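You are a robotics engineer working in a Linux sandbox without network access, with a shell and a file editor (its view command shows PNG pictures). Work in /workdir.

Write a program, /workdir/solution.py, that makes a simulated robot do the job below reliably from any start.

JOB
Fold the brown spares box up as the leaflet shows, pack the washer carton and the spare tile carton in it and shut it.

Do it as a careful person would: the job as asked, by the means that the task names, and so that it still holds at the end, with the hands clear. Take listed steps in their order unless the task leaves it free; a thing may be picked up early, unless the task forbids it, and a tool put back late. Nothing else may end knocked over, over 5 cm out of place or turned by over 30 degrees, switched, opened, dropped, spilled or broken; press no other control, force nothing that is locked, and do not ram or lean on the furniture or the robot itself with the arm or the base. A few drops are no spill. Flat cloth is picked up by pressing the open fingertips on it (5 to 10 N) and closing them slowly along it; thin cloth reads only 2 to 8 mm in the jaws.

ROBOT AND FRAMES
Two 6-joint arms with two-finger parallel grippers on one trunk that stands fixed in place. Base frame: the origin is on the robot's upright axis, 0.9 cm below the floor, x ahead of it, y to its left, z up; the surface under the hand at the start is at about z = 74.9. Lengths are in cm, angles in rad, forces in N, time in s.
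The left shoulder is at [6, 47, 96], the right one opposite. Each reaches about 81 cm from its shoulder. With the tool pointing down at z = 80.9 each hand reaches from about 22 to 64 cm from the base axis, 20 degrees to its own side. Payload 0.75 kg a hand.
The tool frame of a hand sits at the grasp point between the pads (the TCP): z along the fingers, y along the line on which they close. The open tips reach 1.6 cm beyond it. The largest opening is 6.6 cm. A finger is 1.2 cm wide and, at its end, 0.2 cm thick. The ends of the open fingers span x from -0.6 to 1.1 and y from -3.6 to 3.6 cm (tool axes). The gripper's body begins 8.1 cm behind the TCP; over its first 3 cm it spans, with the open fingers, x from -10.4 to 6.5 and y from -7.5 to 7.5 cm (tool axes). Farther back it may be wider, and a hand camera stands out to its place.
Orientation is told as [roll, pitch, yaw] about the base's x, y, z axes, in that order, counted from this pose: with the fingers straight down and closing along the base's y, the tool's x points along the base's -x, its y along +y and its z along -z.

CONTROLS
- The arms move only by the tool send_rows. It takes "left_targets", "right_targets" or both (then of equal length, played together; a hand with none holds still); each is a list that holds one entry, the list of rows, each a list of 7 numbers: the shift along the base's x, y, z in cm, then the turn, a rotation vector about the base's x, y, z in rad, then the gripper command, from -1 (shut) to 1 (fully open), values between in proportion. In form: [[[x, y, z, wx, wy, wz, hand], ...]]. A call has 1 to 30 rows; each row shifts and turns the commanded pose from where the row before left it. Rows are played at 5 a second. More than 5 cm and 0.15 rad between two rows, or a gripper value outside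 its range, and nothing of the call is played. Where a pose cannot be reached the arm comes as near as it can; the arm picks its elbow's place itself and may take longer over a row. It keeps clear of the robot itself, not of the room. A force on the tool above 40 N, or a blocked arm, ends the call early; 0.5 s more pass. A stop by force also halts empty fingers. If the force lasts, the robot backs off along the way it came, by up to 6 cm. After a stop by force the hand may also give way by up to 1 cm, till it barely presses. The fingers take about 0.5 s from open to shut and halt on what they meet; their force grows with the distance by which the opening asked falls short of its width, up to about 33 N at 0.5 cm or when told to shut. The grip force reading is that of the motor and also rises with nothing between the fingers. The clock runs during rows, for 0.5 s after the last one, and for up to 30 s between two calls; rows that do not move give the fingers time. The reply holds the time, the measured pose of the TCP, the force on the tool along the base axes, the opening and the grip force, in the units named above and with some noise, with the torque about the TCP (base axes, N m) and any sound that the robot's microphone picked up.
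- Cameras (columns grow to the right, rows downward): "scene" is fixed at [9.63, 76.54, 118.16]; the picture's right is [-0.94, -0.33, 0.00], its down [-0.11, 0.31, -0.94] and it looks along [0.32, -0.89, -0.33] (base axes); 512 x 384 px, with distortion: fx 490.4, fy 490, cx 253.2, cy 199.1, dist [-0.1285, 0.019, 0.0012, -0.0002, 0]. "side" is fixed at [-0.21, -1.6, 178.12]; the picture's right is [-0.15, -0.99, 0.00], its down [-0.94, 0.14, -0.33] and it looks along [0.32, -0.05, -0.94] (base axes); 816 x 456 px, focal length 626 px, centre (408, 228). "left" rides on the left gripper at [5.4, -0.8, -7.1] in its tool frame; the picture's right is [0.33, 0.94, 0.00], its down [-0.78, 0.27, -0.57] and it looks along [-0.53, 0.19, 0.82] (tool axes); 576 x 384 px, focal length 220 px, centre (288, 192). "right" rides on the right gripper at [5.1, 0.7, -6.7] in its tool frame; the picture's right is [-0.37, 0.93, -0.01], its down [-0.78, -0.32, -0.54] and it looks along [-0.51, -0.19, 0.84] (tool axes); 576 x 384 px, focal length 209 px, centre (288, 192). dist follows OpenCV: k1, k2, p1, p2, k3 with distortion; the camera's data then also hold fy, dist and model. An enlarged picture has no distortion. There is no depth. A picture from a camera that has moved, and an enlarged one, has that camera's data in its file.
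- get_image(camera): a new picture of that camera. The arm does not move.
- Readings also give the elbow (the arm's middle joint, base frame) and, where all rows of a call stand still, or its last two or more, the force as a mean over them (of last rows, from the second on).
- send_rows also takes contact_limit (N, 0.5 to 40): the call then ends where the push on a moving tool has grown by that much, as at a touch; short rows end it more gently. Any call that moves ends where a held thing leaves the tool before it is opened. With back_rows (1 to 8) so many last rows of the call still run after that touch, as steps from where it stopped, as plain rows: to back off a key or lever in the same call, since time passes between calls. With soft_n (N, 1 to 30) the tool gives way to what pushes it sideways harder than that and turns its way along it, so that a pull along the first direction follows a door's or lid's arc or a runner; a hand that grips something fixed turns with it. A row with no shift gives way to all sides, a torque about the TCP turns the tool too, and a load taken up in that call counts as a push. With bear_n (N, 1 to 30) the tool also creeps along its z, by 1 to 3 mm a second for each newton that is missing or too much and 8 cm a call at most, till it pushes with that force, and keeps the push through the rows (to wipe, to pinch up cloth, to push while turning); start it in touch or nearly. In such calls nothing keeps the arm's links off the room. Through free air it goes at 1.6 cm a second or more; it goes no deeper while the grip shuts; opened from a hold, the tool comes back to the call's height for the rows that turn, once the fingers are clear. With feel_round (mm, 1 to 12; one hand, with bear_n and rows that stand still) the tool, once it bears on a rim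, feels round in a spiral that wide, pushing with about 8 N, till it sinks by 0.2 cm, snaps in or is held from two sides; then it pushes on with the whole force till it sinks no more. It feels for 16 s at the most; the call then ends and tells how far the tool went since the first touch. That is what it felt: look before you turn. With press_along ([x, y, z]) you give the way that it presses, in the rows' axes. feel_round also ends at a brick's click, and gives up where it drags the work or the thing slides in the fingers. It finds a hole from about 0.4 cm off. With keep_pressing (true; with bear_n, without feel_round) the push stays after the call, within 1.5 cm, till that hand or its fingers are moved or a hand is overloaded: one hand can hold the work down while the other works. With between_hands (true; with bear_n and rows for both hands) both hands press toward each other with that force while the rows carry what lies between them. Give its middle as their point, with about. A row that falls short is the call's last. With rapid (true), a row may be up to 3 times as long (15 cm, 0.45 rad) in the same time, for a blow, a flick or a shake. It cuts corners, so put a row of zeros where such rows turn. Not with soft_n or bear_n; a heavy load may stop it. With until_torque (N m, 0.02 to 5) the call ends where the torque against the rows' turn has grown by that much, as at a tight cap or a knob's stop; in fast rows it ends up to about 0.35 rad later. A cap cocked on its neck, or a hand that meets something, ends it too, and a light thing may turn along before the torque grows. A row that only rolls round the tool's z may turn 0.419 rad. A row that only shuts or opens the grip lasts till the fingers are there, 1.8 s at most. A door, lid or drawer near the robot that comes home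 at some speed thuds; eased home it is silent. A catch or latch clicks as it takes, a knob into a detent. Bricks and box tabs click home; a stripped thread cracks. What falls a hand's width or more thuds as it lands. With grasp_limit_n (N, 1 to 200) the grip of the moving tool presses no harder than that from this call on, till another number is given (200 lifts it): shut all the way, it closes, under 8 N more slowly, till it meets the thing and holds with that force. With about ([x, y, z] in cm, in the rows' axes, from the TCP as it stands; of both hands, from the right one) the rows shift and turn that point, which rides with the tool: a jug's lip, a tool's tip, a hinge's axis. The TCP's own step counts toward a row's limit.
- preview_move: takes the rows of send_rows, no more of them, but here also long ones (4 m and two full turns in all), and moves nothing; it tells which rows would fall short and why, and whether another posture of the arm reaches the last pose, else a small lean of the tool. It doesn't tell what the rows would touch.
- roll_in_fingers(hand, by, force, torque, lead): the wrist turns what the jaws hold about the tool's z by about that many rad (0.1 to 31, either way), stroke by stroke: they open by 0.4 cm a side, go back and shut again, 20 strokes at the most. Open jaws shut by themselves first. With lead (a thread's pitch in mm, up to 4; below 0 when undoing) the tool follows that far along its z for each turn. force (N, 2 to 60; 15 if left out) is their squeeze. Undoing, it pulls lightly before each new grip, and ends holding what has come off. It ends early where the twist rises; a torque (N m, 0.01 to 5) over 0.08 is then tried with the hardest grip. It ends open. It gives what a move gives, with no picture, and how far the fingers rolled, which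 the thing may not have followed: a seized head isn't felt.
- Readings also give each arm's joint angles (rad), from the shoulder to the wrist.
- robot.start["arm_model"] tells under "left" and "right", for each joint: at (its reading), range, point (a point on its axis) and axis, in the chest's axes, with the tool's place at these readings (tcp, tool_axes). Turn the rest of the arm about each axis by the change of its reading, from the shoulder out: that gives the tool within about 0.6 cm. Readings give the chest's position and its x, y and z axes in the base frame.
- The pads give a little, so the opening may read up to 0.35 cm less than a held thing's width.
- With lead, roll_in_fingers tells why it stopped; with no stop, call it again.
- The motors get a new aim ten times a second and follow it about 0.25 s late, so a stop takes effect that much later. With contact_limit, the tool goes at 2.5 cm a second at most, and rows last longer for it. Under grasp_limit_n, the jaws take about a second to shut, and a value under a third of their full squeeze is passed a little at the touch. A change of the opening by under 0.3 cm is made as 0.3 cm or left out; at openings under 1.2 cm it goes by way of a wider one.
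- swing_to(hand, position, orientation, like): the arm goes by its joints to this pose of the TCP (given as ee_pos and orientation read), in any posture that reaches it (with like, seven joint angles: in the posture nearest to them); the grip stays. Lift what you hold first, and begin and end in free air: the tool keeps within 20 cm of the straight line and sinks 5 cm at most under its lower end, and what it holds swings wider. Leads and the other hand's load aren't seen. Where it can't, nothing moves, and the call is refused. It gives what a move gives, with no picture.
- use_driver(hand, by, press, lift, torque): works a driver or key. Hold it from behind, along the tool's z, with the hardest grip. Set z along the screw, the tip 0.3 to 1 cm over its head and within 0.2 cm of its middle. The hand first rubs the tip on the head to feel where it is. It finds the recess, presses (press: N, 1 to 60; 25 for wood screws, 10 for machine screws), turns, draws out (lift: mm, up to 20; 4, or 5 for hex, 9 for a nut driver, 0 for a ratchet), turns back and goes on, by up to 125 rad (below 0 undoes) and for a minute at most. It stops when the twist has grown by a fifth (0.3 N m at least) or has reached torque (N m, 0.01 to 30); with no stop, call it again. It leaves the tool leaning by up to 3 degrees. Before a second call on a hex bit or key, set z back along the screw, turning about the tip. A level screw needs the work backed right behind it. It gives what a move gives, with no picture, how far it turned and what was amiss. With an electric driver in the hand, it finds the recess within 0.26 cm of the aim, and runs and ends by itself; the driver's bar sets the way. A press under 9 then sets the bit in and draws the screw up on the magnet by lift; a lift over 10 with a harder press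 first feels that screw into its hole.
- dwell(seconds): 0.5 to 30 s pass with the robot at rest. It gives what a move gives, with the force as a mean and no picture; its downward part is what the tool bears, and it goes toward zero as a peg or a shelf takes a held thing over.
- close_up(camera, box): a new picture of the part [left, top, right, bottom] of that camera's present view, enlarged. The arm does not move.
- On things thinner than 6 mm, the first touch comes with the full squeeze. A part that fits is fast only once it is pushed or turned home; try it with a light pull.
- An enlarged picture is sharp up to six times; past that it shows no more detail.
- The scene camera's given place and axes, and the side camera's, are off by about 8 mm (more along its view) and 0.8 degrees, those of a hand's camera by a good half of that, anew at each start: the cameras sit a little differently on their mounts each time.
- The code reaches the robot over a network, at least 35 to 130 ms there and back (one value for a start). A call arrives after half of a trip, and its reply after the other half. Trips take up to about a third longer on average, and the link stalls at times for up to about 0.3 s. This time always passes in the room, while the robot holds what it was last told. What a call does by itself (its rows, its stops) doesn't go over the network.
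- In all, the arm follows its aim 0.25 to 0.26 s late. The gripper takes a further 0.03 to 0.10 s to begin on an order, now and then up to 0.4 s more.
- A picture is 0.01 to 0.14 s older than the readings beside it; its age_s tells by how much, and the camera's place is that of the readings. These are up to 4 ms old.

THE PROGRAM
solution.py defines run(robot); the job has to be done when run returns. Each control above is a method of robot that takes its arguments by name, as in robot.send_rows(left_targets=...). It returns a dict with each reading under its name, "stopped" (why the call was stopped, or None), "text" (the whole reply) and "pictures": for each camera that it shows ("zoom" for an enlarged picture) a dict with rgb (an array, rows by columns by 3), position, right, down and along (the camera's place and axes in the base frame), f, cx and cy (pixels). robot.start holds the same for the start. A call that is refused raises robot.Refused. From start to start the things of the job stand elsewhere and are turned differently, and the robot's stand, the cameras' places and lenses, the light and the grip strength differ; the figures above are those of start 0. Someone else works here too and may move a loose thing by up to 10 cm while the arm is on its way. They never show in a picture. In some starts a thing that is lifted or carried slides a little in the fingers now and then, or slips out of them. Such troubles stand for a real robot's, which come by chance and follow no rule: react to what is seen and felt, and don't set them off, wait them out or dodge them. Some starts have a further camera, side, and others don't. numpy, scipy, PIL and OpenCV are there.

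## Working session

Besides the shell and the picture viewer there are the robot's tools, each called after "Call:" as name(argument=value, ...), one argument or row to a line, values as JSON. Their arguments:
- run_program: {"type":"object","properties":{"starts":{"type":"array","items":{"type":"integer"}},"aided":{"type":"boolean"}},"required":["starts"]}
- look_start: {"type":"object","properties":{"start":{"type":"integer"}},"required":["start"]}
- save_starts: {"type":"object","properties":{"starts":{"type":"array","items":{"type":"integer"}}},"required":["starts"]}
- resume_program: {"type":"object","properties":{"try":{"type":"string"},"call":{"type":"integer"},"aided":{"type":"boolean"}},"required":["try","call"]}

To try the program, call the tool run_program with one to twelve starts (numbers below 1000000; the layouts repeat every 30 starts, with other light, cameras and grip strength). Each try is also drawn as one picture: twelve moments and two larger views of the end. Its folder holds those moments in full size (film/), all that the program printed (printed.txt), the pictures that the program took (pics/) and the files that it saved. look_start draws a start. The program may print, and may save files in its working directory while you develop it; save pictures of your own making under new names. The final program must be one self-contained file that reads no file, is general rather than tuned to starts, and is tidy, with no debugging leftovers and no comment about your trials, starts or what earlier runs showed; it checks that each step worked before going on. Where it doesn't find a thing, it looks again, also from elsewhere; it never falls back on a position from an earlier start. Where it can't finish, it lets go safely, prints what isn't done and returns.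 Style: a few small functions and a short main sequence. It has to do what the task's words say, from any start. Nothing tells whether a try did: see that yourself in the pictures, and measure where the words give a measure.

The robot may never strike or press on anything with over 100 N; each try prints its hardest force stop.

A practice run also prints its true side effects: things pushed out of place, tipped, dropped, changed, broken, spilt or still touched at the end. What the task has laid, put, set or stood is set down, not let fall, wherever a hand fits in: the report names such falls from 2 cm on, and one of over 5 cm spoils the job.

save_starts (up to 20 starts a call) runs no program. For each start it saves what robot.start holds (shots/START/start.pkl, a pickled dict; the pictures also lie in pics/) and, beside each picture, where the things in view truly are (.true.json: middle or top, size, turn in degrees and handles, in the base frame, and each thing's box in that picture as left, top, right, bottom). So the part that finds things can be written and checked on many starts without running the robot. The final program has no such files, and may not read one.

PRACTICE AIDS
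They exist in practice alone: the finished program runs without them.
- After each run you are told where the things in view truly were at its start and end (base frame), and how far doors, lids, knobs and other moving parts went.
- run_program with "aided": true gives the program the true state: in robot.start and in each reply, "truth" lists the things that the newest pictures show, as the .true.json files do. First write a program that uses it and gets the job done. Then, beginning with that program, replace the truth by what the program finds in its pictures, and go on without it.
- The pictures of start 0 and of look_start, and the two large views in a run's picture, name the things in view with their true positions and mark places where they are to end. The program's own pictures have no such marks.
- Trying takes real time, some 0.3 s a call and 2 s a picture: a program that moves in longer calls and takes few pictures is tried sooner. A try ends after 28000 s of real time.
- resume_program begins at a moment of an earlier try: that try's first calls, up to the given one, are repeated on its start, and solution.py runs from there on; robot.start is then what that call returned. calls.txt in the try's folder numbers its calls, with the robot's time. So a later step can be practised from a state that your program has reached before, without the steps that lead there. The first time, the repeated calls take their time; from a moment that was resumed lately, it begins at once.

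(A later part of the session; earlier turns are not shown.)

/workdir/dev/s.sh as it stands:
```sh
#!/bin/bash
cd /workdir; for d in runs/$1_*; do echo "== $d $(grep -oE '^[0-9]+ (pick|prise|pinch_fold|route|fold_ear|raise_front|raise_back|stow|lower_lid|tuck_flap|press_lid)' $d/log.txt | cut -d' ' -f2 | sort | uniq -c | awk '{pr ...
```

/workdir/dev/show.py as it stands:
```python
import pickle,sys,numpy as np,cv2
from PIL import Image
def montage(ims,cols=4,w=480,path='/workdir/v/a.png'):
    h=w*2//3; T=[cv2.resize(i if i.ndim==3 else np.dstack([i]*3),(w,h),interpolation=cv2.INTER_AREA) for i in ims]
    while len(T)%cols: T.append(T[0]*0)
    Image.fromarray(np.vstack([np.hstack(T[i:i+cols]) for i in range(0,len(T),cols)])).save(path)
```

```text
truly, parts that move: brown spares box right back ear turns from 90 (shut) to 0 (open) degrees: 0 at the start, -2.8 to 143.6 on the way, 85.1 at the end; brown spares box right lid wing turns from 90 (shut) to 0 (open) degrees: 0 at the start, 0 to 0.5 on the way, 0.5 at the end; brown spares box right side turns from 90 (shut) to 0 (open) degrees: -0 at the start, -0 to 135.7 on the way, 90.7 at the end; brown spares box back wall turns from 90 (shut) to 0 (open) degrees: -0 at the start, -0.7 to 10.6 on the way, -0 at the end; brown spares box right front ear turns from 90 (shut) to 0 (open) degrees: -0 at the start, -2.8 to 146.6 on the way, 89.6 at the end; brown spares box lid turns from 90 (shut) to 0 (open) degrees: -0 at the start, -0.1 to 4.5 on the way, -0 at the end; brown spares box lid flap turns from 90 (shut) to 0 (open) degrees: 0 at the start, 0 to 0 on the way, 0 at the end; brown spares box front wall turns from 90 (shut) to 0 (open) degrees: -0 at the start, -0 to 90.9 on the way, 89.5 at the end

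start 124: the program ran to its end; ended at 1887 s after 723 calls; force stops 0; side effects: none; picture: runs/097_start124/film.png
truly, at the start (base frame, cm): brown spares box middle [36.4, -12.4, 74.1], turned -93.0 degrees; washer carton middle [49.7, 8.0, 75.0], turned 31.0 degrees; brown spares box inside top [36.6, -12.4, 74.2], turned -93.0 degrees; spare tile carton middle [54.1, 17.4, 74.9], turned -121.0 degrees; brown spares box right side middle [35.9, -22.3, 74.1], turned to -0.0 degrees (shut 90.0, open 0.0); brown spares box right back ear middle [44.7, -22.8, 74.1], turned to 0.0 degrees (shut 90.0, open 0.0); brown spares box back wall middle [45.3, -12.9, 74.1], turned to -0.0 degrees (shut 90.0, open 0.0); brown spares box right front ear middle [26.7, -21.8, 74.1], turned to -0.0 degrees (shut 90.0, open 0.0); brown spares box front wall middle [27.5, -12.0, 74.1], turned to -0.0 degrees (shut 90.0, open 0.0); brown spares box wall top middle [24.9, -11.8, 74.1], turned to -0.0 degrees (shut 90.0, open 0.0); brown spares box left front ear middle [27.7, -2.1, 74.1], turned to -0.0 degrees (shut 90.0, open 0.0); brown spares box left side middle [36.9, -2.5, 74.1], turned to -0.0 degrees (shut 90.0, open 0.0); brown spares box right lid wing middle [53.5, -22.2, 74.1], turned to 0.0 degrees (shut 90.0, open 0.0); brown spares box inner wall middle [22.3, -11.7, 74.1], turned to -0.0 degrees (shut 90.0, open 0.0); brown spares box lid middle [53.7, -13.3, 74.1], turned to -0.0 degrees (shut 90.0, open 0.0); brown spares box left back ear middle [45.8, -3.0, 74.1], turned to 0.0 degrees (shut 90.0, open 0.0)
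truly, at the end (base frame, cm): brown spares box middle [35.7, 4.5, 74.1], turned 180.0 degrees; washer carton middle [32.5, 4.8, 75.3], turned 92.0 degrees; brown spares box inside top [35.7, 4.3, 74.2], turned 180.0 degrees; spare tile carton middle [38.5, 4.3, 75.2], turned -90.0 degrees; valve housing middle [39.7, -44.5, 77.0], turned -105.0 degrees; yellow float middle [25.2, -40.8, 75.4], turned -83.0 degrees; seal ring middle [26.3, -48.6, 74.4], turned -110.0 degrees; plunger tube middle [48.9, -46.2, 78.0], turned -157.0 degrees; ring weight middle [43.4, -52.4, 74.5], turned -82.0 degrees; brown spares box wall top middle [35.7, 10.8, 78.6], turned to 84.3 degrees (shut 90.0, open 0.0); valve base middle [35.9, -63.0, 77.7], turned -142.0 degrees; brown spares box right front ear middle [30.9, 10.8, 76.4], turned to 89.6 degrees (shut 90.0, open 0.0); brown spares box front wall middle [35.7, 11.2, 76.4], turned to 89.4 degrees (shut 90.0, open 0.0); brown spares box inner wall middle [35.7, 10.5, 76.4], turned to 94.7 degrees (shut 90.0, open 0.0); brown spares box lid flap middle [35.7, 10.0, 76.7], turned to 86.5 degrees (shut 90.0, open 0.0); brown spares box left front ear middle [40.5, 10.8, 76.4], turned to 89.6 degrees (shut 90.0, open 0.0)
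truly, parts that move: brown spares box right side turns from 90 (shut) to 0 (open) degrees: -0 at the start, -0 to 137.5 on the way, 90 at the end; brown spares box right back ear turns from 90 (shut) to 0 (open) degrees: 0 at the start, -6.3 to 146.6 on the way, 89.4 at the end; brown spares box back wall turns from 90 (shut) to 0 (open) degrees: -0 at the start, -1.3 to 90.6 on the way, 87.2 at the end; brown spares box right front ear turns from 90 (shut) to 0 (open) degrees: -0 at the start, -6.3 to 141.8 on the way, 89.6 at the end; brown spares box front wall turns from 90 (shut) to 0 (open) degrees: -0 at the start, -0 to 90.9 on the way, 89.4 at the end; brown spares box wall top turns from 90 (shut) to 0 (open) degrees: -0 at the start, -0 to 98.3 on the way, 84.3 at the end; brown spares box left front ear turns from 90 (shut) to 0 (open) degrees: -0 at the start, -14.4 to 138.6 on the way, 89.6 at the end; brown spares box left side turns from 90 (shut) to 0 (open) degrees: -0 at the start, -0 to 141.3 on the way, 89.2 at the end

start 125: the program ran to its end; ended at 2222 s after 855 calls; force stops 0; side effects: none; picture: runs/097_start125/film.png
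truly, at the start (base frame, cm): brown spares box middle [44.4, -23.2, 73.4], turned -108.0 degrees; washer carton middle [33.1, 2.7, 74.2], turned 67.0 degrees; brown spares box inside top [44.6, -23.2, 73.6], turned -108.0 degrees; spare tile carton middle [40.5, -1.6, 74.3], turned -106.0 degrees; brown spares box right front ear middle [32.6, -29.7, 73.4], turned to -0.0 degrees (shut 90.0, open 0.0); brown spares box right side middle [41.3, -32.6, 73.4], turned to -0.0 degrees (shut 90.0, open 0.0); brown spares box front wall middle [35.9, -20.4, 73.4], turned to -0.0 degrees (shut 90.0, open 0.0); brown spares box wall top middle [33.5, -19.6, 73.4], turned to -0.0 degrees (shut 90.0, open 0.0); brown spares box inner wall middle [31.0, -18.8, 73.4], turned to 0.0 degrees (shut 90.0, open 0.0); valve housing middle [42.6, -48.3, 76.6], turned -119.0 degrees; yellow float middle [31.8, -49.4, 74.9], turned -83.0 degrees; brown spares box right back ear middle [49.8, -35.3, 73.4], turned to 0.0 degrees (shut 90.0, open 0.0); brown spares box back wall middle [52.9, -25.9, 73.4], turned to -0.0 degrees (shut 90.0, open 0.0); brown spares box left front ear middle [38.8, -10.9, 73.4], turned to -0.0 degrees (shut 90.0, open 0.0); plunger tube middle [49.2, -51.6, 77.7], turned -69.0 degrees; brown spares box left side middle [47.5, -13.7, 73.4], turned to -0.0 degrees (shut 90.0, open 0.0)
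truly, at the end (base frame, cm): brown spares box middle [35.7, 4.8, 73.4], turned 178.0 degrees; washer carton middle [32.2, 4.6, 74.5], turned 89.0 degrees; brown spares box inside top [35.7, 4.6, 73.6], turned 178.0 degrees; spare tile carton middle [38.5, 4.2, 74.6], turned -92.0 degrees; yellow float middle [31.8, -49.4, 74.9], turned -83.0 degrees; valve housing middle [42.6, -48.3, 76.6], turned -119.0 degrees; plunger tube middle [49.2, -51.6, 77.7], turned -69.0 degrees; seal ring middle [33.9, -60.8, 73.7], turned -151.0 degrees; brown spares box wall top middle [35.9, 11.2, 78.0], turned to 80.3 degrees (shut 90.0, open 0.0); brown spares box right front ear middle [31.1, 11.3, 75.7], turned to 89.6 degrees (shut 90.0, open 0.0); brown spares box front wall middle [35.9, 11.5, 75.7], turned to 89.4 degrees (shut 90.0, open 0.0); brown spares box inner wall middle [35.9, 10.8, 75.8], turned to 98.7 degrees (shut 90.0, open 0.0); brown spares box lid flap middle [35.9, 10.3, 75.5], turned to 84.0 degrees (shut 90.0, open 0.0); brown spares box left front ear middle [40.7, 11.0, 75.7], turned to 89.6 degrees (shut 90.0, open 0.0); ring weight middle [41.7, -63.0, 73.9], turned -125.0 degrees; brown spares box lid middle [35.7, 4.1, 77.6], turned to 95.6 degrees (shut 90.0, open 0.0)
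truly, parts that move: brown spares box right front ear turns from 90 (shut) to 0 (open) degrees: -0 at the start, -0 to 142.1 on the way, 89.6 at the end; brown spares box right side turns from 90 (shut) to 0 (open) degrees: -0 at the start, -0 to 132.5 on the way, 89.8 at the end; brown spares box front wall turns from 90 (shut) to 0 (open) degrees: -0 at the start, -0 to 90.9 on the way, 89.4 at the end; brown spares box wall top turns from 90 (shut) to 0 (open) degrees: -0 at the start, -0 to 98.4 on the way, 80.3 at the end; brown spares box inner wall turns from 90 (shut) to 0 (open) degrees: 0 at the start, 0 to 119.5 on the way, 98.7 at the end; brown spares box right back ear turns from 90 (shut) to 0 (open) degrees: 0 at the start, 0 to 145.8 on the way, 89.7 at the end; brown spares box back wall turns from 90 (shut) to 0 (open) degrees: -0 at the start, -1.6 to 90.6 on the way, 87.4 at the end; brown spares box left front ear turns from 90 (shut) to 0 (open) degrees: -0 at the start, -6.9 to 138.5 on the way, 89.6 at the end

start 128: the program ran to its end; ended at 1910 s after 727 calls; force stops 0; side effects: none; picture: runs/097_start128/film.png
truly, at the start (base frame, cm): brown spares box middle [33.1, -5.4, 73.5], turned -90.0 degrees; washer carton middle [26.7, 15.9, 74.2], turned -44.0 degrees; brown spares box inside top [33.3, -5.4, 73.6], turned -90.0 degrees; spare tile carton middle [41.3, 19.8, 74.4], turned -107.0 degrees; brown spares box front wall middle [24.2, -5.4, 73.5], turned to -0.0 degrees (shut 90.0, open 0.0); brown spares box wall top middle [21.6, -5.4, 73.5], turned to -0.0 degrees (shut 90.0, open 0.0); brown spares box inner wall middle [19.0, -5.4, 73.5], turned to -0.0 degrees (shut 90.0, open 0.0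); brown spares box right side middle [33.1, -15.3, 73.5], turned to -0.0 degrees (shut 90.0, open 0.0); brown spares box right front ear middle [23.9, -15.3, 73.5], turned to -0.0 degrees (shut 90.0, open 0.0); brown spares box left side middle [33.1, 4.5, 73.5], turned to -0.0 degrees (shut 90.0, open 0.0); brown spares box left front ear middle [24.0, 4.5, 73.5], turned to -0.0 degrees (shut 90.0, open 0.0); brown spares box back wall middle [42.0, -5.4, 73.5], turned to -0.0 degrees (shut 90.0, open 0.0); brown spares box right back ear middle [41.9, -15.3, 73.5], turned to 0.0 degrees (shut 90.0, open 0.0); brown spares box left back ear middle [42.0, 4.4, 73.5], turned to 0.0 degrees (shut 90.0, open 0.0); brown spares box lid middle [50.4, -5.5, 73.5], turned to -0.0 degrees (shut 90.0, open 0.0); yellow float middle [35.3, -29.9, 74.9], turned -70.0 degrees
truly, at the end (base frame, cm): brown spares box middle [35.6, 4.7, 73.5], turned -178.0 degrees; washer carton middle [38.6, 4.2, 74.5], turned -83.0 degrees; brown spares box inside top [35.6, 4.5, 73.6], turned -178.0 degrees; spare tile carton middle [32.7, 4.6, 74.7], turned -89.0 degrees; yellow float middle [35.3, -29.9, 74.9], turned -70.0 degrees; seal ring middle [37.6, -37.1, 73.8], turned -94.0 degrees; valve housing middle [46.2, -34.3, 76.8], turned -67.0 degrees; ring weight middle [50.3, -41.7, 74.0], turned -90.0 degrees; plunger tube middle [53.0, -27.0, 77.9], turned -74.0 degrees; leaflet middle [60.1, 37.5, 86.6], turned -84.0 degrees; brown spares box wall top middle [35.4, 11.0, 78.0], turned to 82.6 degrees (shut 90.0, open 0.0); valve base middle [49.0, -56.4, 77.6], turned -77.0 degrees; brown spares box right front ear middle [30.6, 10.9, 75.8], turned to 89.6 degrees (shut 90.0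, open 0.0); brown spares box front wall middle [35.4, 11.4, 75.8], turned to 89.4 degrees (shut 90.0, open 0.0); brown spares box inner wall middle [35.4, 10.7, 75.9], turned to 96.4 degrees (shut 90.0, open 0.0); brown spares box lid flap middle [35.4, 10.2, 75.7], turned to 84.6 degrees (shut 90.0, open 0.0)
truly, parts that move: brown spares box front wall turns from 90 (shut) to 0 (open) degrees: -0 at the start, -0 to 90.8 on the way, 89.4 at the end; brown spares box wall top turns from 90 (shut) to 0 (open) degrees: -0 at the start, -0 to 98.4 on the way, 82.6 at the end; brown spares box inner wall turns from 90 (shut) to 0 (open) degrees: -0 at the start, -0 to 106.9 on the way, 96.4 at the end; brown spares box right side turns from 90 (shut) to 0 (open) degrees: -0 at the start, -0 to 136.5 on the way, 89.6 at the end; brown spares box right front ear turns from 90 (shut) to 0 (open) degrees: -0 at the start, -4.4 to 140.6 on the way, 89.6 at the end; brown spares box left side turns from 90 (shut) to 0 (open) degrees: -0 at the start, -0 to 140.5 on the way, 89.6 at the end; brown spares box left front ear turns from 90 (shut) to 0 (open) degrees: -0 at the start, -12.7 to 139 on the way, 89.6 at the end; brown spares box back wall turns from 90 (shut) to 0 (open) degrees: -0 at the start, -1.5 to 90.6 on the way, 87.4 at the end

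start 129: the program ran to its end; ended at 1881 s after 656 calls; force stops 0; side effects: none; picture: runs/097_start129/film.png
truly, at the start (base frame, cm): brown spares box middle [32.9, -24.2, 74.3], turned -136.0 degrees; washer carton middle [32.3, -3.3, 75.2], turned 14.0 degrees; brown spares box inside top [33.0, -24.4, 74.5], turned -136.0 degrees; spare tile carton middle [40.6, -8.4, 75.2], turned 50.0 degrees; brown spares box left front ear middle [33.7, -10.8, 74.3], turned to -0.0 degrees (shut 90.0, open 0.0); brown spares box inner wall middle [23.2, -14.1, 74.3], turned to 0.0 degrees (shut 90.0, open 0.0); brown spares box wall top middle [24.9, -15.9, 74.3], turned to -0.0 degrees (shut 90.0, open 0.0); brown spares box front wall middle [26.7, -17.8, 74.3], turned to -0.0 degrees (shut 90.0, open 0.0); brown spares box left side middle [40.1, -17.4, 74.3], turned to -0.0 degrees (shut 90.0, open 0.0); brown spares box right back ear middle [31.9, -37.5, 74.3], turned to 0.0 degrees (shut 90.0, open 0.0); brown spares box right lid wing middle [38.7, -43.1, 74.3], turned to 0.0 degrees (shut 90.0, open 0.0); plunger tube middle [43.6, -53.4, 78.7], turned -93.0 degrees; brown spares box right side middle [25.8, -31.1, 74.3], turned to -0.0 degrees (shut 90.0, open 0.0); brown spares box back wall middle [39.1, -30.7, 74.3], turned to -0.0 degrees (shut 90.0, open 0.0); brown spares box lid middle [44.9, -36.7, 74.3], turned to -0.0 degrees (shut 90.0, open 0.0); brown spares box right front ear middle [19.4, -24.5, 74.3], turned to -0.0 degrees (shut 90.0, open 0.0)
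truly, at the end (base frame, cm): brown spares box middle [35.7, 1.1, 74.3], turned -179.0 degrees; washer carton middle [35.0, 25.8, 75.2], turned 39.0 degrees; brown spares box inside top [35.7, 1.0, 74.5], turned -179.0 degrees; spare tile carton middle [43.7, 24.1, 75.2], turned 78.0 degrees; brown spares box lid flap middle [36.1, -24.1, 74.3], turned to 0.0 degrees (shut 90.0, open 0.0); plunger tube middle [43.6, -53.4, 78.7], turned -93.0 degrees; valve housing middle [38.5, -60.6, 77.3], turned -151.0 degrees; yellow float middle [21.2, -57.8, 75.7], turned -44.0 degrees; brown spares box right lid wing middle [27.1, -16.6, 74.4], turned to 0.6 degrees (shut 90.0, open 0.0); brown spares box lid middle [36.0, -16.2, 74.3], turned to -0.0 degrees (shut 90.0, open 0.0); brown spares box left lid wing middle [44.9, -16.3, 74.3], turned to 0.0 degrees (shut 90.0, open 0.0); brown spares box wall top middle [35.6, 7.5, 78.9], turned to 80.5 degrees (shut 90.0, open 0.0); brown spares box front wall middle [35.6, 7.8, 76.6], turned to 89.4 degrees (shut 90.0, open 0.0); brown spares box right front ear middle [30.8, 7.4, 76.6], turned to 89.6 degrees (shut 90.0, open 0.0); brown spares box inner wall middle [35.6, 7.1, 76.7], turned to 98.4 degrees (shut 90.0, open 0.0); ring weight middle [34.4, -67.4, 74.8], turned -114.0 degrees
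truly, parts that move: brown spares box left front ear turns from 90 (shut) to 0 (open) degrees: -0 at the start, -7.4 to 138 on the way, 89.6 at the end; brown spares box inner wall turns from 90 (shut) to 0 (open) degrees: 0 at the start, 0 to 106.8 on the way, 98.4 at the end; brown spares box wall top turns from 90 (shut) to 0 (open) degrees: -0 at the start, -0 to 98.2 on the way, 80.5 at the end; brown spares box front wall turns from 90 (shut) to 0 (open) degrees: -0 at the start, -0 to 90.8 on the way, 89.4 at the end; brown spares box left side turns from 90 (shut) to 0 (open) degrees: -0 at the start, -0 to 138 on the way, 88.7 at the end; brown spares box right back ear turns from 90 (shut) to 0 (open) degrees: 0 at the start, 0 to 144.2 on the way, 85.6 at the end; brown spares box right lid wing turns from 90 (shut) to 0 (open) degrees: 0 at the start, 0 to 0.6 on the way, 0.6 at the end; brown spares box right side turns from 90 (shut) to 0 (open) degrees: -0 at the start, -0 to 126.6 on the way, 89.5 at the end

start 130: the program ran to its end; ended at 1980 s after 759 calls; force stops 0; side effects: none; picture: runs/097_start130/film.png
truly, at the start (base frame, cm): brown spares box middle [36.3, -19.1, 73.9], turned -100.0 degrees; washer carton middle [37.9, 9.1, 74.6], turned 51.0 degrees; brown spares box inside top [36.4, -19.1, 74.0], turned -100.0 degrees; spare tile carton middle [46.7, -3.6, 74.7], turned 96.0 degrees; brown spares box right side middle [34.5, -28.8, 73.9], turned to -0.0 degrees (shut 90.0, open 0.0); brown spares box right front ear middle [25.5, -27.2, 73.9], turned to -0.0 degrees (shut 90.0, open 0.0); brown spares box front wall middle [27.5, -17.5, 73.9], turned to -0.0 degrees (shut 90.0, open 0.0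); brown spares box right back ear middle [43.3, -30.4, 73.9], turned to 0.0 degrees (shut 90.0, open 0.0); brown spares box back wall middle [45.1, -20.7, 73.9], turned to -0.0 degrees (shut 90.0, open 0.0); brown spares box wall top middle [24.9, -17.1, 73.9], turned to -0.0 degrees (shut 90.0, open 0.0); brown spares box inner wall middle [22.4, -16.6, 73.9], turned to 0.0 degrees (shut 90.0, open 0.0); valve housing middle [31.5, -44.6, 76.8], turned -75.0 degrees; brown spares box left side middle [38.0, -9.3, 73.9], turned to -0.0 degrees (shut 90.0, open 0.0); brown spares box left front ear middle [29.0, -7.7, 73.9], turned to -0.0 degrees (shut 90.0, open 0.0); brown spares box left back ear middle [46.7, -10.9, 73.9], turned to 0.0 degrees (shut 90.0, open 0.0); brown spares box right lid wing middle [52.0, -30.9, 73.9], turned to 0.0 degrees (shut 90.0, open 0.0)
truly, at the end (base frame, cm): brown spares box middle [36.3, 4.6, 73.9], turned -179.0 degrees; washer carton middle [33.0, 4.3, 74.9], turned 93.0 degrees; brown spares box inside top [36.3, 4.4, 74.0], turned -179.0 degrees; spare tile carton middle [39.2, 4.2, 75.0], turned 93.0 degrees; valve housing middle [31.5, -44.6, 76.8], turned -75.0 degrees; yellow float middle [20.8, -44.2, 75.1], turned -135.0 degrees; plunger tube middle [42.7, -54.1, 77.9], turned -66.0 degrees; ring weight middle [34.4, -59.4, 74.4], turned -132.0 degrees; brown spares box wall top middle [36.3, 11.0, 78.4], turned to 83.7 degrees (shut 90.0, open 0.0); brown spares box right front ear middle [31.5, 10.9, 76.1], turned to 89.6 degrees (shut 90.0, open 0.0); brown spares box front wall middle [36.3, 11.3, 76.1], turned to 89.4 degrees (shut 90.0, open 0.0); seal ring middle [20.6, -61.7, 74.1], turned -100.0 degrees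; brown spares box inner wall middle [36.3, 10.6, 76.2], turned to 95.3 degrees (shut 90.0, open 0.0); brown spares box lid flap middle [36.3, 10.1, 76.0], turned to 84.5 degrees (shut 90.0, open 0.0); brown spares box left front ear middle [41.1, 11.0, 76.1], turned to 89.6 degrees (shut 90.0, open 0.0); leaflet middle [56.1, -62.5, 87.0], turned -99.0 degrees
truly, parts that move: brown spares box right side turns from 90 (shut) to 0 (open) degrees: -0 at the start, -0 to 136.2 on the way, 90.3 at the end; brown spares box right front ear turns from 90 (shut) to 0 (open) degrees: -0 at the start, -3.8 to 144.4 on the way, 89.6 at the end; brown spares box front wall turns from 90 (shut) to 0 (open) degrees: -0 at the start, -0 to 91.1 on the way, 89.4 at the end; brown spares box right back ear turns from 90 (shut) to 0 (open) degrees: 0 at the start, -3.7 to 144.5 on the way, 89.4 at the end; brown spares box back wall turns from 90 (shut) to 0 (open) degrees: -0 at the start, -1 to 90.6 on the way, 87.4 at the end; brown spares box wall top turns from 90 (shut) to 0 (open) degrees: -0 at the start, -0 to 98.3 on the way, 83.7 at the end; brown spares box inner wall turns from 90 (shut) to 0 (open) degrees: 0 at the start, 0 to 99.4 on the way, 95.3 at the end; brown spares box left side turns from 90 (shut) to 0 (open) degrees: -0 at the start, -0 to 140.3 on the way, 89.6 at the end

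start 131: the program ran to its end; ended at 2243 s after 769 calls; force stops 0; side effects: none; picture: runs/097_start131/film.png
truly, at the start (base frame, cm): brown spares box middle [36.8, -7.2, 74.1], turned -114.0 degrees; washer carton middle [36.9, 13.8, 74.9], turned -116.0 degrees; brown spares box inside top [36.9, -7.2, 74.3], turned -114.0 degrees; spare tile carton middle [48.3, 8.0, 74.9], turned -40.0 degrees; brown spares box left front ear middle [32.3, 5.6, 74.1], turned to -0.0 degrees (shut 90.0, open 0.0); brown spares box left side middle [40.7, 1.9, 74.1], turned to -0.0 degrees (shut 90.0, open 0.0); brown spares box front wall middle [28.6, -3.6, 74.1], turned to -0.0 degrees (shut 90.0, open 0.0); brown spares box wall top middle [26.2, -2.6, 74.1], turned to -0.0 degrees (shut 90.0, open 0.0); brown spares box inner wall middle [23.9, -1.5, 74.1], turned to -0.0 degrees (shut 90.0, open 0.0); brown spares box right front ear middle [24.4, -12.6, 74.1], turned to -0.0 degrees (shut 90.0, open 0.0); brown spares box right side middle [32.8, -16.3, 74.1], turned to -0.0 degrees (shut 90.0, open 0.0); brown spares box left back ear middle [48.9, -1.7, 74.1], turned to 0.0 degrees (shut 90.0, open 0.0); brown spares box back wall middle [45.0, -10.7, 74.1], turned to -0.0 degrees (shut 90.0, open 0.0); brown spares box right back ear middle [40.9, -19.8, 74.1], turned to 0.0 degrees (shut 90.0, open 0.0); leaflet middle [66.9, 20.1, 87.3], turned -88.0 degrees; brown spares box lid middle [52.7, -14.1, 74.1], turned to -0.0 degrees (shut 90.0, open 0.0)
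truly, at the end (base frame, cm): brown spares box middle [34.6, 0.6, 74.2], turned -177.0 degrees; washer carton middle [34.7, 28.4, 74.9], turned -100.0 degrees; brown spares box inside top [34.6, 0.5, 74.3], turned -177.0 degrees; spare tile carton middle [42.7, 27.0, 74.9], turned -27.0 degrees; valve housing middle [36.6, -42.1, 77.1], turned -149.0 degrees; yellow float middle [29.0, -44.4, 75.4], turned -106.0 degrees; brown spares box lid flap middle [35.8, -24.6, 74.2], turned to 0.0 degrees (shut 90.0, open 0.0); seal ring middle [38.8, -53.2, 74.4], turned -58.0 degrees; brown spares box right lid wing middle [26.6, -17.4, 74.2], turned to 0.7 degrees (shut 90.0, open 0.0); brown spares box lid middle [35.4, -16.7, 74.2], turned to -0.0 degrees (shut 90.0, open 0.0); plunger tube middle [53.6, -50.2, 78.0], turned -63.0 degrees; ring weight middle [45.5, -56.4, 74.6], turned -101.0 degrees; brown spares box left lid wing middle [44.3, -16.5, 74.2], turned to 0.0 degrees (shut 90.0, open 0.0); brown spares box wall top middle [34.3, 7.0, 78.8], turned to 70.2 degrees (shut 90.0, open 0.0); brown spares box front wall middle [34.2, 7.3, 76.4], turned to 89.6 degrees (shut 90.0, open 0.0); brown spares box right front ear middle [29.4, 6.7, 76.4], turned to 89.6 degrees (shut 90.0, open 0.0)
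truly, parts that move: brown spares box left front ear turns from 90 (shut) to 0 (open) degrees: -0 at the start, -9.7 to 139 on the way, 89.6 at the end; brown spares box left side turns from 90 (shut) to 0 (open) degrees: -0 at the start, -0 to 139 on the way, 88.4 at the end; brown spares box front wall turns from 90 (shut) to 0 (open) degrees: -0 at the start, -0 to 90.9 on the way, 89.6 at the end; brown spares box wall top turns from 90 (shut) to 0 (open) degrees: -0 at the start, -0 to 98 on the way, 70.2 at the end; brown spares box inner wall turns from 90 (shut) to 0 (open) degrees: -0 at the start, -0 to 108.4 on the way, 106.5 at the end; brown spares box right front ear turns from 90 (shut) to 0 (open) degrees: -0 at the start, -0 to 138.9 on the way, 89.6 at the end; brown spares box right side turns from 90 (shut) to 0 (open) degrees: -0 at the start, -0 to 134 on the way, 89.4 at the end; brown spares box left back ear turns from 90 (shut) to 0 (open) degrees: 0 at the start, -9.6 to 140.3 on the way, 83 at the end

start 135: the program ran to its end; ended at 2069 s after 776 calls; force stops 0; side effects: none; picture: runs/097_start135/film.png
truly, at the start (base frame, cm): brown spares box middle [36.4, -13.3, 75.1], turned -174.0 degrees; washer carton middle [29.7, 14.6, 75.8], turned -29.0 degrees; brown spares box inside top [36.4, -13.4, 75.2], turned -174.0 degrees; spare tile carton middle [47.5, 10.8, 75.9], turned 46.0 degrees; brown spares box right side middle [26.5, -14.4, 75.1], turned to -0.0 degrees (shut 90.0, open 0.0); brown spares box back wall middle [37.4, -22.1, 75.1], turned to -0.0 degrees (shut 90.0, open 0.0); brown spares box front wall middle [35.4, -4.4, 75.1], turned to -0.0 degrees (shut 90.0, open 0.0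); brown spares box right back ear middle [27.5, -23.2, 75.1], turned to 0.0 degrees (shut 90.0, open 0.0); brown spares box right front ear middle [25.5, -5.2, 75.1], turned to -0.0 degrees (shut 90.0, open 0.0); brown spares box wall top middle [35.1, -1.8, 75.1], turned to -0.0 degrees (shut 90.0, open 0.0); brown spares box left side middle [46.2, -12.2, 75.1], turned to -0.0 degrees (shut 90.0, open 0.0); brown spares box inner wall middle [34.8, 0.7, 75.1], turned to 0.0 degrees (shut 90.0, open 0.0); brown spares box left back ear middle [47.2, -21.0, 75.1], turned to 0.0 degrees (shut 90.0, open 0.0); brown spares box left front ear middle [45.2, -3.0, 75.1], turned to -0.0 degrees (shut 90.0, open 0.0); brown spares box lid middle [38.3, -30.5, 75.1], turned to -0.0 degrees (shut 90.0, open 0.0); brown spares box right lid wing middle [29.5, -31.7, 75.1], turned to 0.0 degrees (shut 90.0, open 0.0)
truly, at the end (base frame, cm): brown spares box middle [36.5, 3.9, 75.1], turned -179.0 degrees; washer carton middle [40.0, 3.7, 76.1], turned -85.0 degrees; brown spares box inside top [36.5, 3.7, 75.2], turned -179.0 degrees; spare tile carton middle [33.4, 3.2, 76.2], turned 92.0 degrees; yellow float middle [34.8, -45.6, 76.3], turned -137.0 degrees; valve housing middle [47.4, -48.9, 78.3], turned -85.0 degrees; seal ring middle [41.1, -55.0, 75.3], turned -132.0 degrees; plunger tube middle [54.9, -47.8, 79.2], turned -114.0 degrees; brown spares box wall top middle [36.4, 10.3, 79.6], turned to 82.0 degrees (shut 90.0, open 0.0); brown spares box right front ear middle [31.6, 10.1, 77.4], turned to 89.6 degrees (shut 90.0, open 0.0); brown spares box front wall middle [36.4, 10.6, 77.3], turned to 89.4 degrees (shut 90.0, open 0.0); ring weight middle [45.0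, -60.6, 75.5], turned -140.0 degrees; brown spares box inner wall middle [36.4, 9.9, 77.5], turned to 97.0 degrees (shut 90.0, open 0.0); brown spares box lid flap middle [36.4, 9.4, 77.3], turned to 85.0 degrees (shut 90.0, open 0.0); brown spares box left front ear middle [41.2, 10.4, 77.4], turned to 89.6 degrees (shut 90.0, open 0.0); brown spares box lid middle [36.5, 3.2, 79.4], turned to 94.7 degrees (shut 90.0, open 0.0)
truly, parts that move: brown spares box right side turns from 90 (shut) to 0 (open) degrees: -0 at the start, -0 to 135.4 on the way, 89.6 at the end; brown spares box back wall turns from 90 (shut) to 0 (open) degrees: -0 at the start, -3 to 90.5 on the way, 87.3 at the end; brown spares box front wall turns from 90 (shut) to 0 (open) degrees: -0 at the start, -0 to 91 on the way, 89.4 at the end; brown spares box right back ear turns from 90 (shut) to 0 (open) degrees: 0 at the start, -2.1 to 143.5 on the way, 89.4 at the end; brown spares box right front ear turns from 90 (shut) to 0 (open) degrees: -0 at the start, -2.1 to 145.2 on the way, 89.6 at the end; brown spares box wall top turns from 90 (shut) to 0 (open) degrees: -0 at the start, -0 to 97.9 on the way, 82 at the end; brown spares box left side turns from 90 (shut) to 0 (open) degrees: -0 at the start, -0 to 141.3 on the way, 89.6 at the end; brown spares box inner wall turns from 90 (shut) to 0 (open) degrees: 0 at the start, 0 to 109.1 on the way, 97 at the end

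start 136: the program ran to its end; ended at 2103 s after 846 calls; force stops 0; side effects: none; picture: runs/097_start136/film.png
truly, at the start (base frame, cm): brown spares box middle [34.0, -18.8, 73.5], turned -99.0 degrees; washer carton middle [44.6, 6.2, 74.4], turned 121.0 degrees; brown spares box inside top [34.2, -18.8, 73.7], turned -99.0 degrees; spare tile carton middle [27.3, -1.2, 74.4], turned 142.0 degrees; valve housing middle [38.0, -43.2, 76.7], turned -55.0 degrees; brown spares box left side middle [35.6, -9.0, 73.5], turned to -0.0 degrees (shut 90.0, open 0.0); brown spares box right back ear middle [41.2, -30.0, 73.5], turned to 0.0 degrees (shut 90.0, open 0.0); plunger tube middle [45.2, -51.6, 77.7], turned -106.0 degrees; brown spares box left front ear middle [26.5, -7.6, 73.5], turned to -0.0 degrees (shut 90.0, open 0.0); brown spares box right side middle [32.4, -28.6, 73.5], turned to -0.0 degrees (shut 90.0, open 0.0); yellow float middle [26.2, -45.2, 74.9], turned -143.0 degrees; brown spares box left back ear middle [44.3, -10.4, 73.5], turned to 0.0 degrees (shut 90.0, open 0.0); brown spares box right lid wing middle [50.0, -30.4, 73.5], turned to 0.0 degrees (shut 90.0, open 0.0); ring weight middle [36.6, -53.3, 74.0], turned -79.0 degrees; brown spares box right front ear middle [23.4, -27.1, 73.5], turned to -0.0 degrees (shut 90.0, open 0.0); brown spares box back wall middle [42.8, -20.2, 73.5], turned to -0.0 degrees (shut 90.0, open 0.0)
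truly, at the end (base frame, cm): brown spares box middle [35.3, 5.1, 73.5], turned -179.0 degrees; washer carton middle [31.9, 4.5, 74.7], turned 95.0 degrees; brown spares box inside top [35.3, 4.9, 73.7], turned -179.0 degrees; spare tile carton middle [38.0, 4.6, 74.7], turned 90.0 degrees; valve housing middle [38.0, -43.2, 76.7], turned -55.0 degrees; yellow float middle [26.2, -45.2, 74.9], turned -143.0 degrees; plunger tube middle [45.2, -51.6, 77.7], turned -106.0 degrees; ring weight middle [36.6, -53.3, 74.0], turned -79.0 degrees; seal ring middle [26.7, -55.8, 73.8], turned -35.0 degrees; brown spares box wall top middle [35.1, 11.5, 78.1], turned to 83.4 degrees (shut 90.0, open 0.0); brown spares box right front ear middle [30.3, 11.3, 75.8], turned to 89.6 degrees (shut 90.0, open 0.0); brown spares box front wall middle [35.1, 11.8, 75.8], turned to 89.4 degrees (shut 90.0, open 0.0); brown spares box inner wall middle [35.1, 11.1, 75.9], turned to 95.6 degrees (shut 90.0, open 0.0); brown spares box lid flap middle [35.1, 10.6, 75.8], turned to 84.8 degrees (shut 90.0, open 0.0); brown spares box left front ear middle [39.9, 11.6, 75.8], turned to 89.6 degrees (shut 90.0, open 0.0); leaflet middle [61.0, 19.3, 86.7], turned -90.0 degrees
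truly, parts that move: brown spares box left side turns from 90 (shut) to 0 (open) degrees: -0 at the start, -0 to 138.5 on the way, 89.6 at the end; brown spares box right back ear turns from 90 (shut) to 0 (open) degrees: 0 at the start, -0.7 to 145.4 on the way, 89.6 at the end; brown spares box left front ear turns from 90 (shut) to 0 (open) degrees: -0 at the start, -8.6 to 138.4 on the way, 89.6 at the end; brown spares box right side turns from 90 (shut) to 0 (open) degrees: -0 at the start, -0 to 134.5 on the way, 89.6 at the end; brown spares box left back ear turns from 90 (shut) to 0 (open) degrees: 0 at the start, -8.6 to 143.1 on the way, 89.6 at the end; brown spares box right lid wing turns from 90 (shut) to 0 (open) degrees: 0 at the start, -0.3 to 165.1 on the way, 98.2 at the end; brown spares box right front ear turns from 90 (shut) to 0 (open) degrees: -0 at the start, -0.7 to 142.1 on the way, 89.6 at the end; brown spares box back wall turns from 90 (shut) to 0 (open) degrees: -0 at the start, -0.8 to 90.6 on the way, 87.4 at the end

start 138: the program ran to its end; ended at 1924 s after 737 calls; force stops 0; side effects: none; picture: runs/097_start138/film.png
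truly, at the start (base frame, cm): brown spares box middle [37.8, -28.6, 74.6], turned -98.0 degrees; washer carton middle [38.8, -7.8, 75.5], turned -7.0 degrees; brown spares box inside top [38.0, -28.6, 74.8], turned -98.0 degrees; spare tile carton middle [45.4, 0.6, 75.4], turned -99.0 degrees; brown spares box left front ear middle [30.1, -17.5, 74.6], turned to -0.0 degrees (shut 90.0, open 0.0); brown spares box left side middle [39.2, -18.8, 74.6], turned to -0.0 degrees (shut 90.0, open 0.0); brown spares box right side middle [36.4, -38.4, 74.6], turned to -0.0 degrees (shut 90.0, open 0.0); brown spares box right front ear middle [27.3, -37.1, 74.6], turned to -0.0 degrees (shut 90.0, open 0.0); valve housing middle [31.7, -57.1, 77.9], turned -120.0 degrees; brown spares box right back ear middle [45.2, -39.7, 74.6], turned to 0.0 degrees (shut 90.0, open 0.0); brown spares box front wall middle [29.0, -27.3, 74.6], turned to -0.0 degrees (shut 90.0, open 0.0); yellow float middle [22.8, -50.5, 75.9], turned -159.0 degrees; brown spares box wall top middle [26.4, -27.0, 74.6], turned to -0.0 degrees (shut 90.0, open 0.0); brown spares box left back ear middle [48.0, -20.1, 74.6], turned to 0.0 degrees (shut 90.0, open 0.0); brown spares box inner wall middle [23.9, -26.6, 74.6], turned to 0.0 degrees (shut 90.0, open 0.0); brown spares box back wall middle [46.6, -29.9, 74.6], turned to -0.0 degrees (shut 90.0, open 0.0)
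truly, at the end (base frame, cm): brown spares box middle [36.2, 3.9, 74.6], turned -180.0 degrees; washer carton middle [39.5, 3.2, 75.8], turned 89.0 degrees; brown spares box inside top [36.2, 3.8, 74.8], turned -180.0 degrees; spare tile carton middle [33.0, 3.1, 75.7], turned -86.0 degrees; yellow float middle [22.8, -50.5, 75.9], turned -159.0 degrees; valve housing middle [31.7, -57.1, 77.9], turned -120.0 degrees; plunger tube middle [41.9, -59.8, 78.6], turned -106.0 degrees; brown spares box wall top middle [36.2, 10.3, 79.2], turned to 82.4 degrees (shut 90.0, open 0.0); brown spares box right front ear middle [31.4, 10.3, 76.9], turned to 89.6 degrees (shut 90.0, open 0.0); brown spares box front wall middle [36.2, 10.6, 76.9], turned to 89.4 degrees (shut 90.0, open 0.0); brown spares box inner wall middle [36.2, 9.9, 77.0], turned to 96.6 degrees (shut 90.0, open 0.0); ring weight middle [34.9, -64.9, 75.1], turned -146.0 degrees; brown spares box lid flap middle [36.2, 9.4, 76.7], turned to 84.2 degrees (shut 90.0, open 0.0); brown spares box left front ear middle [41.0, 10.3, 76.9], turned to 89.6 degrees (shut 90.0, open 0.0); seal ring middle [26.1, -65.6, 74.9], turned -79.0 degrees; brown spares box lid middle [36.2, 3.2, 78.8], turned to 95.4 degrees (shut 90.0, open 0.0)
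truly, parts that move: brown spares box left front ear turns from 90 (shut) to 0 (open) degrees: -0 at the start, -11.1 to 138 on the way, 89.6 at the end; brown spares box left side turns from 90 (shut) to 0 (open) degrees: -0 at the start, -0 to 139.7 on the way, 89.7 at the end; brown spares box right side turns from 90 (shut) to 0 (open) degrees: -0 at the start, -0 to 134.2 on the way, 89.7 at the end; brown spares box right front ear turns from 90 (shut) to 0 (open) degrees: -0 at the start, -0.2 to 144.5 on the way, 89.6 at the end; brown spares box right back ear turns from 90 (shut) to 0 (open) degrees: 0 at the start, -0.2 to 146.5 on the way, 89.6 at the end; brown spares box front wall turns from 90 (shut) to 0 (open) degrees: -0 at the start, -0 to 91.2 on the way, 89.4 at the end; brown spares box wall top turns from 90 (shut) to 0 (open) degrees: -0 at the start, -0 to 98.2 on the way, 82.4 at the end; brown spares box left back ear turns from 90 (shut) to 0 (open) degrees: 0 at the start, -11.1 to 141.7 on the way, 89.6 at the end
```

```bash
cd /workdir && dev/s.sh 097; grep -h -A5 squeeze_front runs/097*/log.txt | grep -E 'jaws l 0 200' | cut -c1-100
```

```text
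== runs/097_start120 fold_ear:4 lower_lid:1 pick:6 pinch_fold:5 press_lid:1 prise:4 raise_back:1 raise_front:1 route:2 stow:2 tuck_flap:1 
799 END FW=89 WT=83 IW=96 L=95 F=85 RS=90 RFE=90 LFE=90 t=2072/1813
== runs/097_start121 fold_ear:4 pick:1 pinch_fold:2 prise:4 raise_front:1 route:2 
455 TROUBLE grasp < squeeze_front < fold_front < carry_out the front wall is not in the hand FW=89 WT=81 IW=85 RS=89 LS=89 RFE=90 LFE=90 RBE=83 LBE=83 RW=1
499 TROUBLE find_box < look < carry_out the box is not to be seen RS=89 LS=88 RBE=83 LBE=83 RW=1
535 TROUBLE find_box < look < carry_out the box is not to be seen RS=89 LS=88 RBE=83 LBE=83 RW=1
575 TROUBLE find_box < look < carry_out the box is not to be seen RS=89 LS=88 RBE=83 LBE=83 RW=1
580 GAVE UP the box is not to be seen
580 END WT=70 RFE=90 RW=1 t=1742/1430
== runs/097_start123 fold_ear:4 pick:2 pinch_fold:2 prise:4 raise_front:1 route:3 
487 TROUBLE grasp < squeeze_front < fold_front < carry_out the front wall is not in the hand FW=88 WT=88 IW=75 RS=90 LS=89 RFE=90 LFE=90 RBE=85 LBE=82
512 TROUBLE play < catch_up < swing < lock_front < fold_front < carry_out stopped in row 4 (left hand): the arm was blocked (hand on the other arm); the commanded p FW=90 WT=70 IW=106 RS=91 LS=88 RFE=90 LFE=90 RBE=85 LBE=82
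612 TROUBLE tries < look < fold_front < carry_out the box does not look as it should WT=70 RS=91 LS=88 RBE=85 LBE=82
629 TROUBLE play < catch_up < swing < lock_front < fold_front < carry_out stopped in row 5 (left hand): the arm was blocked (hand on the other arm); the commanded p FW=90 WT=70 IW=106 RS=91 LS=88 RFE=90 LFE=90 RBE=85 LBE=82
637 GAVE UP stopped in row 5 (left hand): the arm was blocked (hand on the other arm); the commanded pose is now the measured one
637 END FW=90 WT=70 IW=106 RS=91 LS=88 RFE=90 LFE=90 RBE=85 LBE=82 t=1829/1442
== runs/097_start124 fold_ear:4 lower_lid:1 pick:4 pinch_fold:4 press_lid:1 prise:4 raise_back:1 raise_front:1 route:2 stow:2 tuck_flap:1 
723 END FW=89 WT=84 IW=95 F=86 RFE=90 LFE=90 t=1887/1680
== runs/097_start125 fold_ear:4 lower_lid:1 pick:4 pinch_fold:4 press_lid:1 prise:6 raise_back:1 raise_front:3 route:2 stow:2 tuck_flap:1 
518 TROUBLE grasp < squeeze_front < fold_front < carry_out the front wall is not in the hand FW=89 WT=96 IW=63 RS=90 LS=90 RFE=90 LFE=90 RBE=86 LBE=82
556 TROUBLE grasp < squeeze_front < fold_front < carry_out the front wall is not in the hand FW=89 WT=40 IW=118 BW=1 RS=92 LS=89 RFE=90 LFE=90 RBE=86 LBE=82 RW=1
855 END FW=89 WT=80 IW=99 L=96 F=84 RFE=90 LFE=90 t=2222/2022
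== runs/097_start128 fold_ear:4 lower_lid:1 pick:4 pinch_fold:4 press_lid:1 prise:4 raise_back:1 raise_front:1 route:2 stow:2 tuck_flap:1 
727 END FW=89 WT=83 IW=96 F=85 RFE=90 t=1910/1693
== runs/097_start129 fold_ear:4 pick:2 pinch_fold:2 prise:5 raise_front:1 route:2 
507 TROUBLE grasp < squeeze_front < fold_front < carry_out the front wall is not in the hand FW=88 WT=83 IW=82 RS=90 LS=89 RFE=90 LFE=90 RBE=86 LBE=83 RW=1
559 TROUBLE tries < look < carry_out the box does not look as it should FW=89 WT=80 IW=98 RS=90 LS=89 RBE=86 LBE=83 RW=1
603 TROUBLE tries < look < carry_out the box does not look as it should FW=89 WT=80 IW=98 RS=90 LS=89 RBE=86 LBE=83 RW=1
651 TROUBLE tries < look < carry_out the box does not look as it should FW=89 WT=80 IW=98 RS=90 LS=89 RBE=86 LBE=83 RW=1
656 GAVE UP the box does not look as it should
656 END FW=89 WT=80 IW=98 RFE=90 RW=1 t=1881/1492
== runs/097_start130 fold_ear:4 lower_lid:1 pick:4 pinch_fold:5 press_lid:1 prise:4 raise_back:1 raise_front:1 route:2 stow:2 tuck_flap:1 
759 END FW=89 WT=84 IW=95 F=84 RFE=90 LFE=90 t=1980/1770
== runs/097_start131 fold_ear:4 pick:2 pinch_fold:3 prise:4 raise_front:1 route:2 
510 TROUBLE grasp < squeeze_front < fold_front < carry_out the front wall is not in the hand FW=89 WT=80 IW=87 RS=90 LS=90 RFE=90 LFE=90 RBE=85 LBE=83 RW=1
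585 TROUBLE find_box < look < fold_front < carry_out the box is not to be seen WT=70 RS=89 LS=88 RBE=85 LBE=83 RW=1
652 TROUBLE find_box < look < fold_front < carry_out the box is not to be seen WT=70 RS=89 LS=88 RBE=85 LBE=83 RW=1
764 TROUBLE find_box < look < fold_front < carry_out the box is not to be seen WT=70 RS=89 LS=88 RBE=85 LBE=83 RW=1
769 GAVE UP the box is not to be seen
769 END FW=90 WT=70 RFE=90 RW=1 t=2242/1673
== runs/097_start135 fold_ear:4 lower_lid:1 pick:5 pinch_fold:4 press_lid:1 prise:4 raise_back:1 raise_front:2 route:2 stow:3 tuck_flap:1 
474 TROUBLE grasp < squeeze_front < fold_front < carry_out the front wall is not in the hand FW=88 WT=86 IW=78 RS=90 LS=90 RFE=90 LFE=90 RBE=85 LBE=84 RW=1
776 END FW=89 WT=82 IW=97 L=95 F=85 RFE=90 LFE=90 t=2069/1807
== runs/097_start136 fold_ear:4 lower_lid:1 pick:4 pinch_fold:5 press_lid:1 prise:6 raise_back:1 raise_front:1 route:2 stow:2 tuck_flap:1 
846 END FW=89 WT=83 IW=96 F=85 RFE=90 LFE=90 t=2103/1881
== runs/097_start138 fold_ear:4 lower_lid:1 pick:4 pinch_fold:4 press_lid:1 prise:4 raise_back:1 raise_front:1 route:2 stow:2 tuck_flap:1 
737 END FW=89 WT=82 IW=97 L=95 F=84 RFE=90 LFE=90 t=1924/1714
552   jaws l 0 200 -> 0.83 32.9 [0.92 1.28 0.6 ] [0.24 0.06 0.22] WT=74
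455   jaws l 0 200 -> 1.61 21.5 [-2.13  3.74  3.6 ] [0.03 0.54 0.74] WT=81
487   jaws l 0 200 -> 1.74 27.9 [-1.49  4.3   2.9 ] [-0.07  0.61  0.82] WT=88
474   jaws l 0 200 -> 0.9 6.5 [-0.97  3.74 -1.1 ] [ 0.06 -0.04  0.17] WT=74
518   jaws l 0 200 -> 2.11 17.6 [-4.24  7.75  1.  ] [0.08 0.58 0.47] WT=96
556   jaws l 0 200 -> 2.19 20.6 [-4.33  7.86 -0.1 ] [ 0.18  0.37 -0.38] WT=40
593   jaws l 0 200 -> 0.85 16.5 [-0.07  0.9   0.2 ] [ 0.15  0.01 -0.01] WT=76
475   jaws l 0 200 -> 0.85 24.6 [-1.12  4.79  3.5 ] [-0.23  0.17  0.52] WT=73
507   jaws l 0 200 -> 1.73 21.8 [-1.06  4.44  3.  ] [-0.03  0.53  0.45] WT=83
508   jaws l 0 200 -> 0.84 24.6 [ 2.52 -1.77  1.1 ] [0.01 0.05 0.45] WT=81
510   jaws l 0 200 -> 1.68 14.5 [-2.48  6.77  1.4 ] [0.18 0.52 0.25] WT=80
474   jaws l 0 200 -> 1.85 18.4 [-2.51  6.63  0.1 ] [0.07 0.7  0.39] WT=86
508   jaws l 0 200 -> 0.86 18.4 [-2.07  4.26  0.  ] [0.15 0.09 0.09] WT=71
538   jaws l 0 200 -> 0.84 25.8 [-1.06  2.32 -0.6 ] [-0.14  0.14  0.34] WT=80
483   jaws l 0 200 -> 0.86 18.0 [-1.91  4.14 -0.7 ] [0.03 0.06 0.12] WT=80
```

```bash
cd /workdir && for s in 121 123 129 131; do echo == $s; awk '/TROUBLE/{f=1} f' runs/097_start$s/log.txt | grep -vE 'jaws r|held thing|TROUBLE' | awk '!/unsound/' | cut -c1-170 | head -7; done; cat dev/off3.py | head -30
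```

```text
== 121
473   look r (35.4,1.0,-179) moved 0.0,0.0,-0 fit 142/74/5 FW=50/90 WT=50/70 IW=50/106 RS=71/89 LS=77/88 RFE=92/90 LFE=83/90
473   look r (35.4,1.0,-179) moved 0.0,0.0,-0 fit 145/76/4 
479   look r (35.4,1.0,-179) moved 0.0,0.0,-0 fit 258/100/0 
489   look l (35.4,1.0,-179) moved 0.0,0.0,-0 fit 190/83/1 
499   look r (35.4,1.0,-179) moved 0.0,0.0,-0 fit 239/99/0 
511   look r (35.4,1.0,-179) moved 0.0,0.0,-0 fit 137/84/4 
511   look r (35.4,1.0,-179) moved 0.0,0.0,-0 fit 136/84/4 
== 123
509   look r (35.0,0.8,-180) moved 0.5,0.6,-0 fit 215/71/3 FW=89/90 WT=115/70 IW=73/106 RS=78/91 LS=82/88 LFE=85/90
509 lock_front t=1430/1184
512   !! stopped stopped in row 4 (left hand): the arm was blocked (hand on the other arm); the commanded pose is now the measu
515   !! left hand out of reach, approached as far as the arm can row 1 (row 1: the arm would meet the other arm; short by 2.2 cm and 0.017 rad)
534   look r (35.0,0.8,180) moved -0.1,-0.0,-0 fit 233/77/2 
534 lock_front t=1506/1232
536   !! left hand out of reach, approached as far as the arm can row 2 (row 2: the arm would meet the other arm; short by 0.9 cm and 0.035 rad)
== 129
511   !! heard click, click
526   look r (35.4,1.5,-178) moved 0.0,0.0,0 fit 199/83/3 FW=50/89 WT=50/80 IW=50/98 RS=74/90 LS=76/89 RFE=92/90 LFE=86/90
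526   look r (35.4,1.5,-178) moved 0.0,0.0,0 fit 214/97/1 
532   look r (35.3,1.3,-179) moved 0.1,0.2,-0 fit 326/104/0 FW=87/89 WT=117/80 IW=60/98
540   look r (35.3,1.3,-179) moved -0.0,0.0,-0 fit 209/130/1 
540   look r (35.3,1.3,-179) moved -0.0,0.0,-0 fit 208/128/1 
546   look r (35.3,1.3,-179) moved 0.0,0.0,0 fit 328/103/0 
== 131
528   look r (34.5,1.0,-176) moved -0.0,-0.0,0 fit 183/75/2 FW=50/90 WT=50/70 IW=50/106 RS=78/89 LS=78/88 RFE=90/90 LFE=86/90
528   look r (33.8,0.6,-176) moved 0.8,0.3,1 fit 196/54/2 FW=90/90 WT=117/70 IW=71/106
528 lock_front t=1458/1185
530   !! left hand out of reach, approached as far as the arm can row 8 (row 8: the arm would meet the other arm; short by 0.9 cm and 0.035 rad)
531   !! left hand out of reach, approached as far as the arm can row 2 (row 2: the arm would meet the other arm; short by 0.6 cm and 0.017 rad)
532   !! left hand out of reach, approached as far as the arm can row 1 (row 1: the arm would meet the other arm; short by 1.8 cm and 0.017 rad)
533   !! left hand out of reach, approached as far as the arm can row 1 (row 1: the arm would meet the other arm; short by 0.7 cm and 0.017 rad)
import glob,json,os
for f in sorted(glob.glob('/workdir/src/[a-y]*.py'))+['/workdir/dev/tail.py','/workdir/dev/show.py']: exec(compile(open(f).read(),f,'exec'))
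L=lambda *a:None
def load(run):
    d=glob.glob(f'/workdir/runs/{run}')[0]; out=[]
    with open(d+'/views.pkl','rb') as f:
        while f.peek(1): out.append(pickle.load(f))
    return out
def mkview(rig,st):
    a=getattr(rig,st['hand']); d=[x for x in st['arms'] if x['name']==a.name][0]; a.joints,a.opening=d['joints'],d['opening']
    return View(a,dict(f=st['f'],cx=288,cy=192,rgb=cv2.imdecode(st['png'],1)))
```

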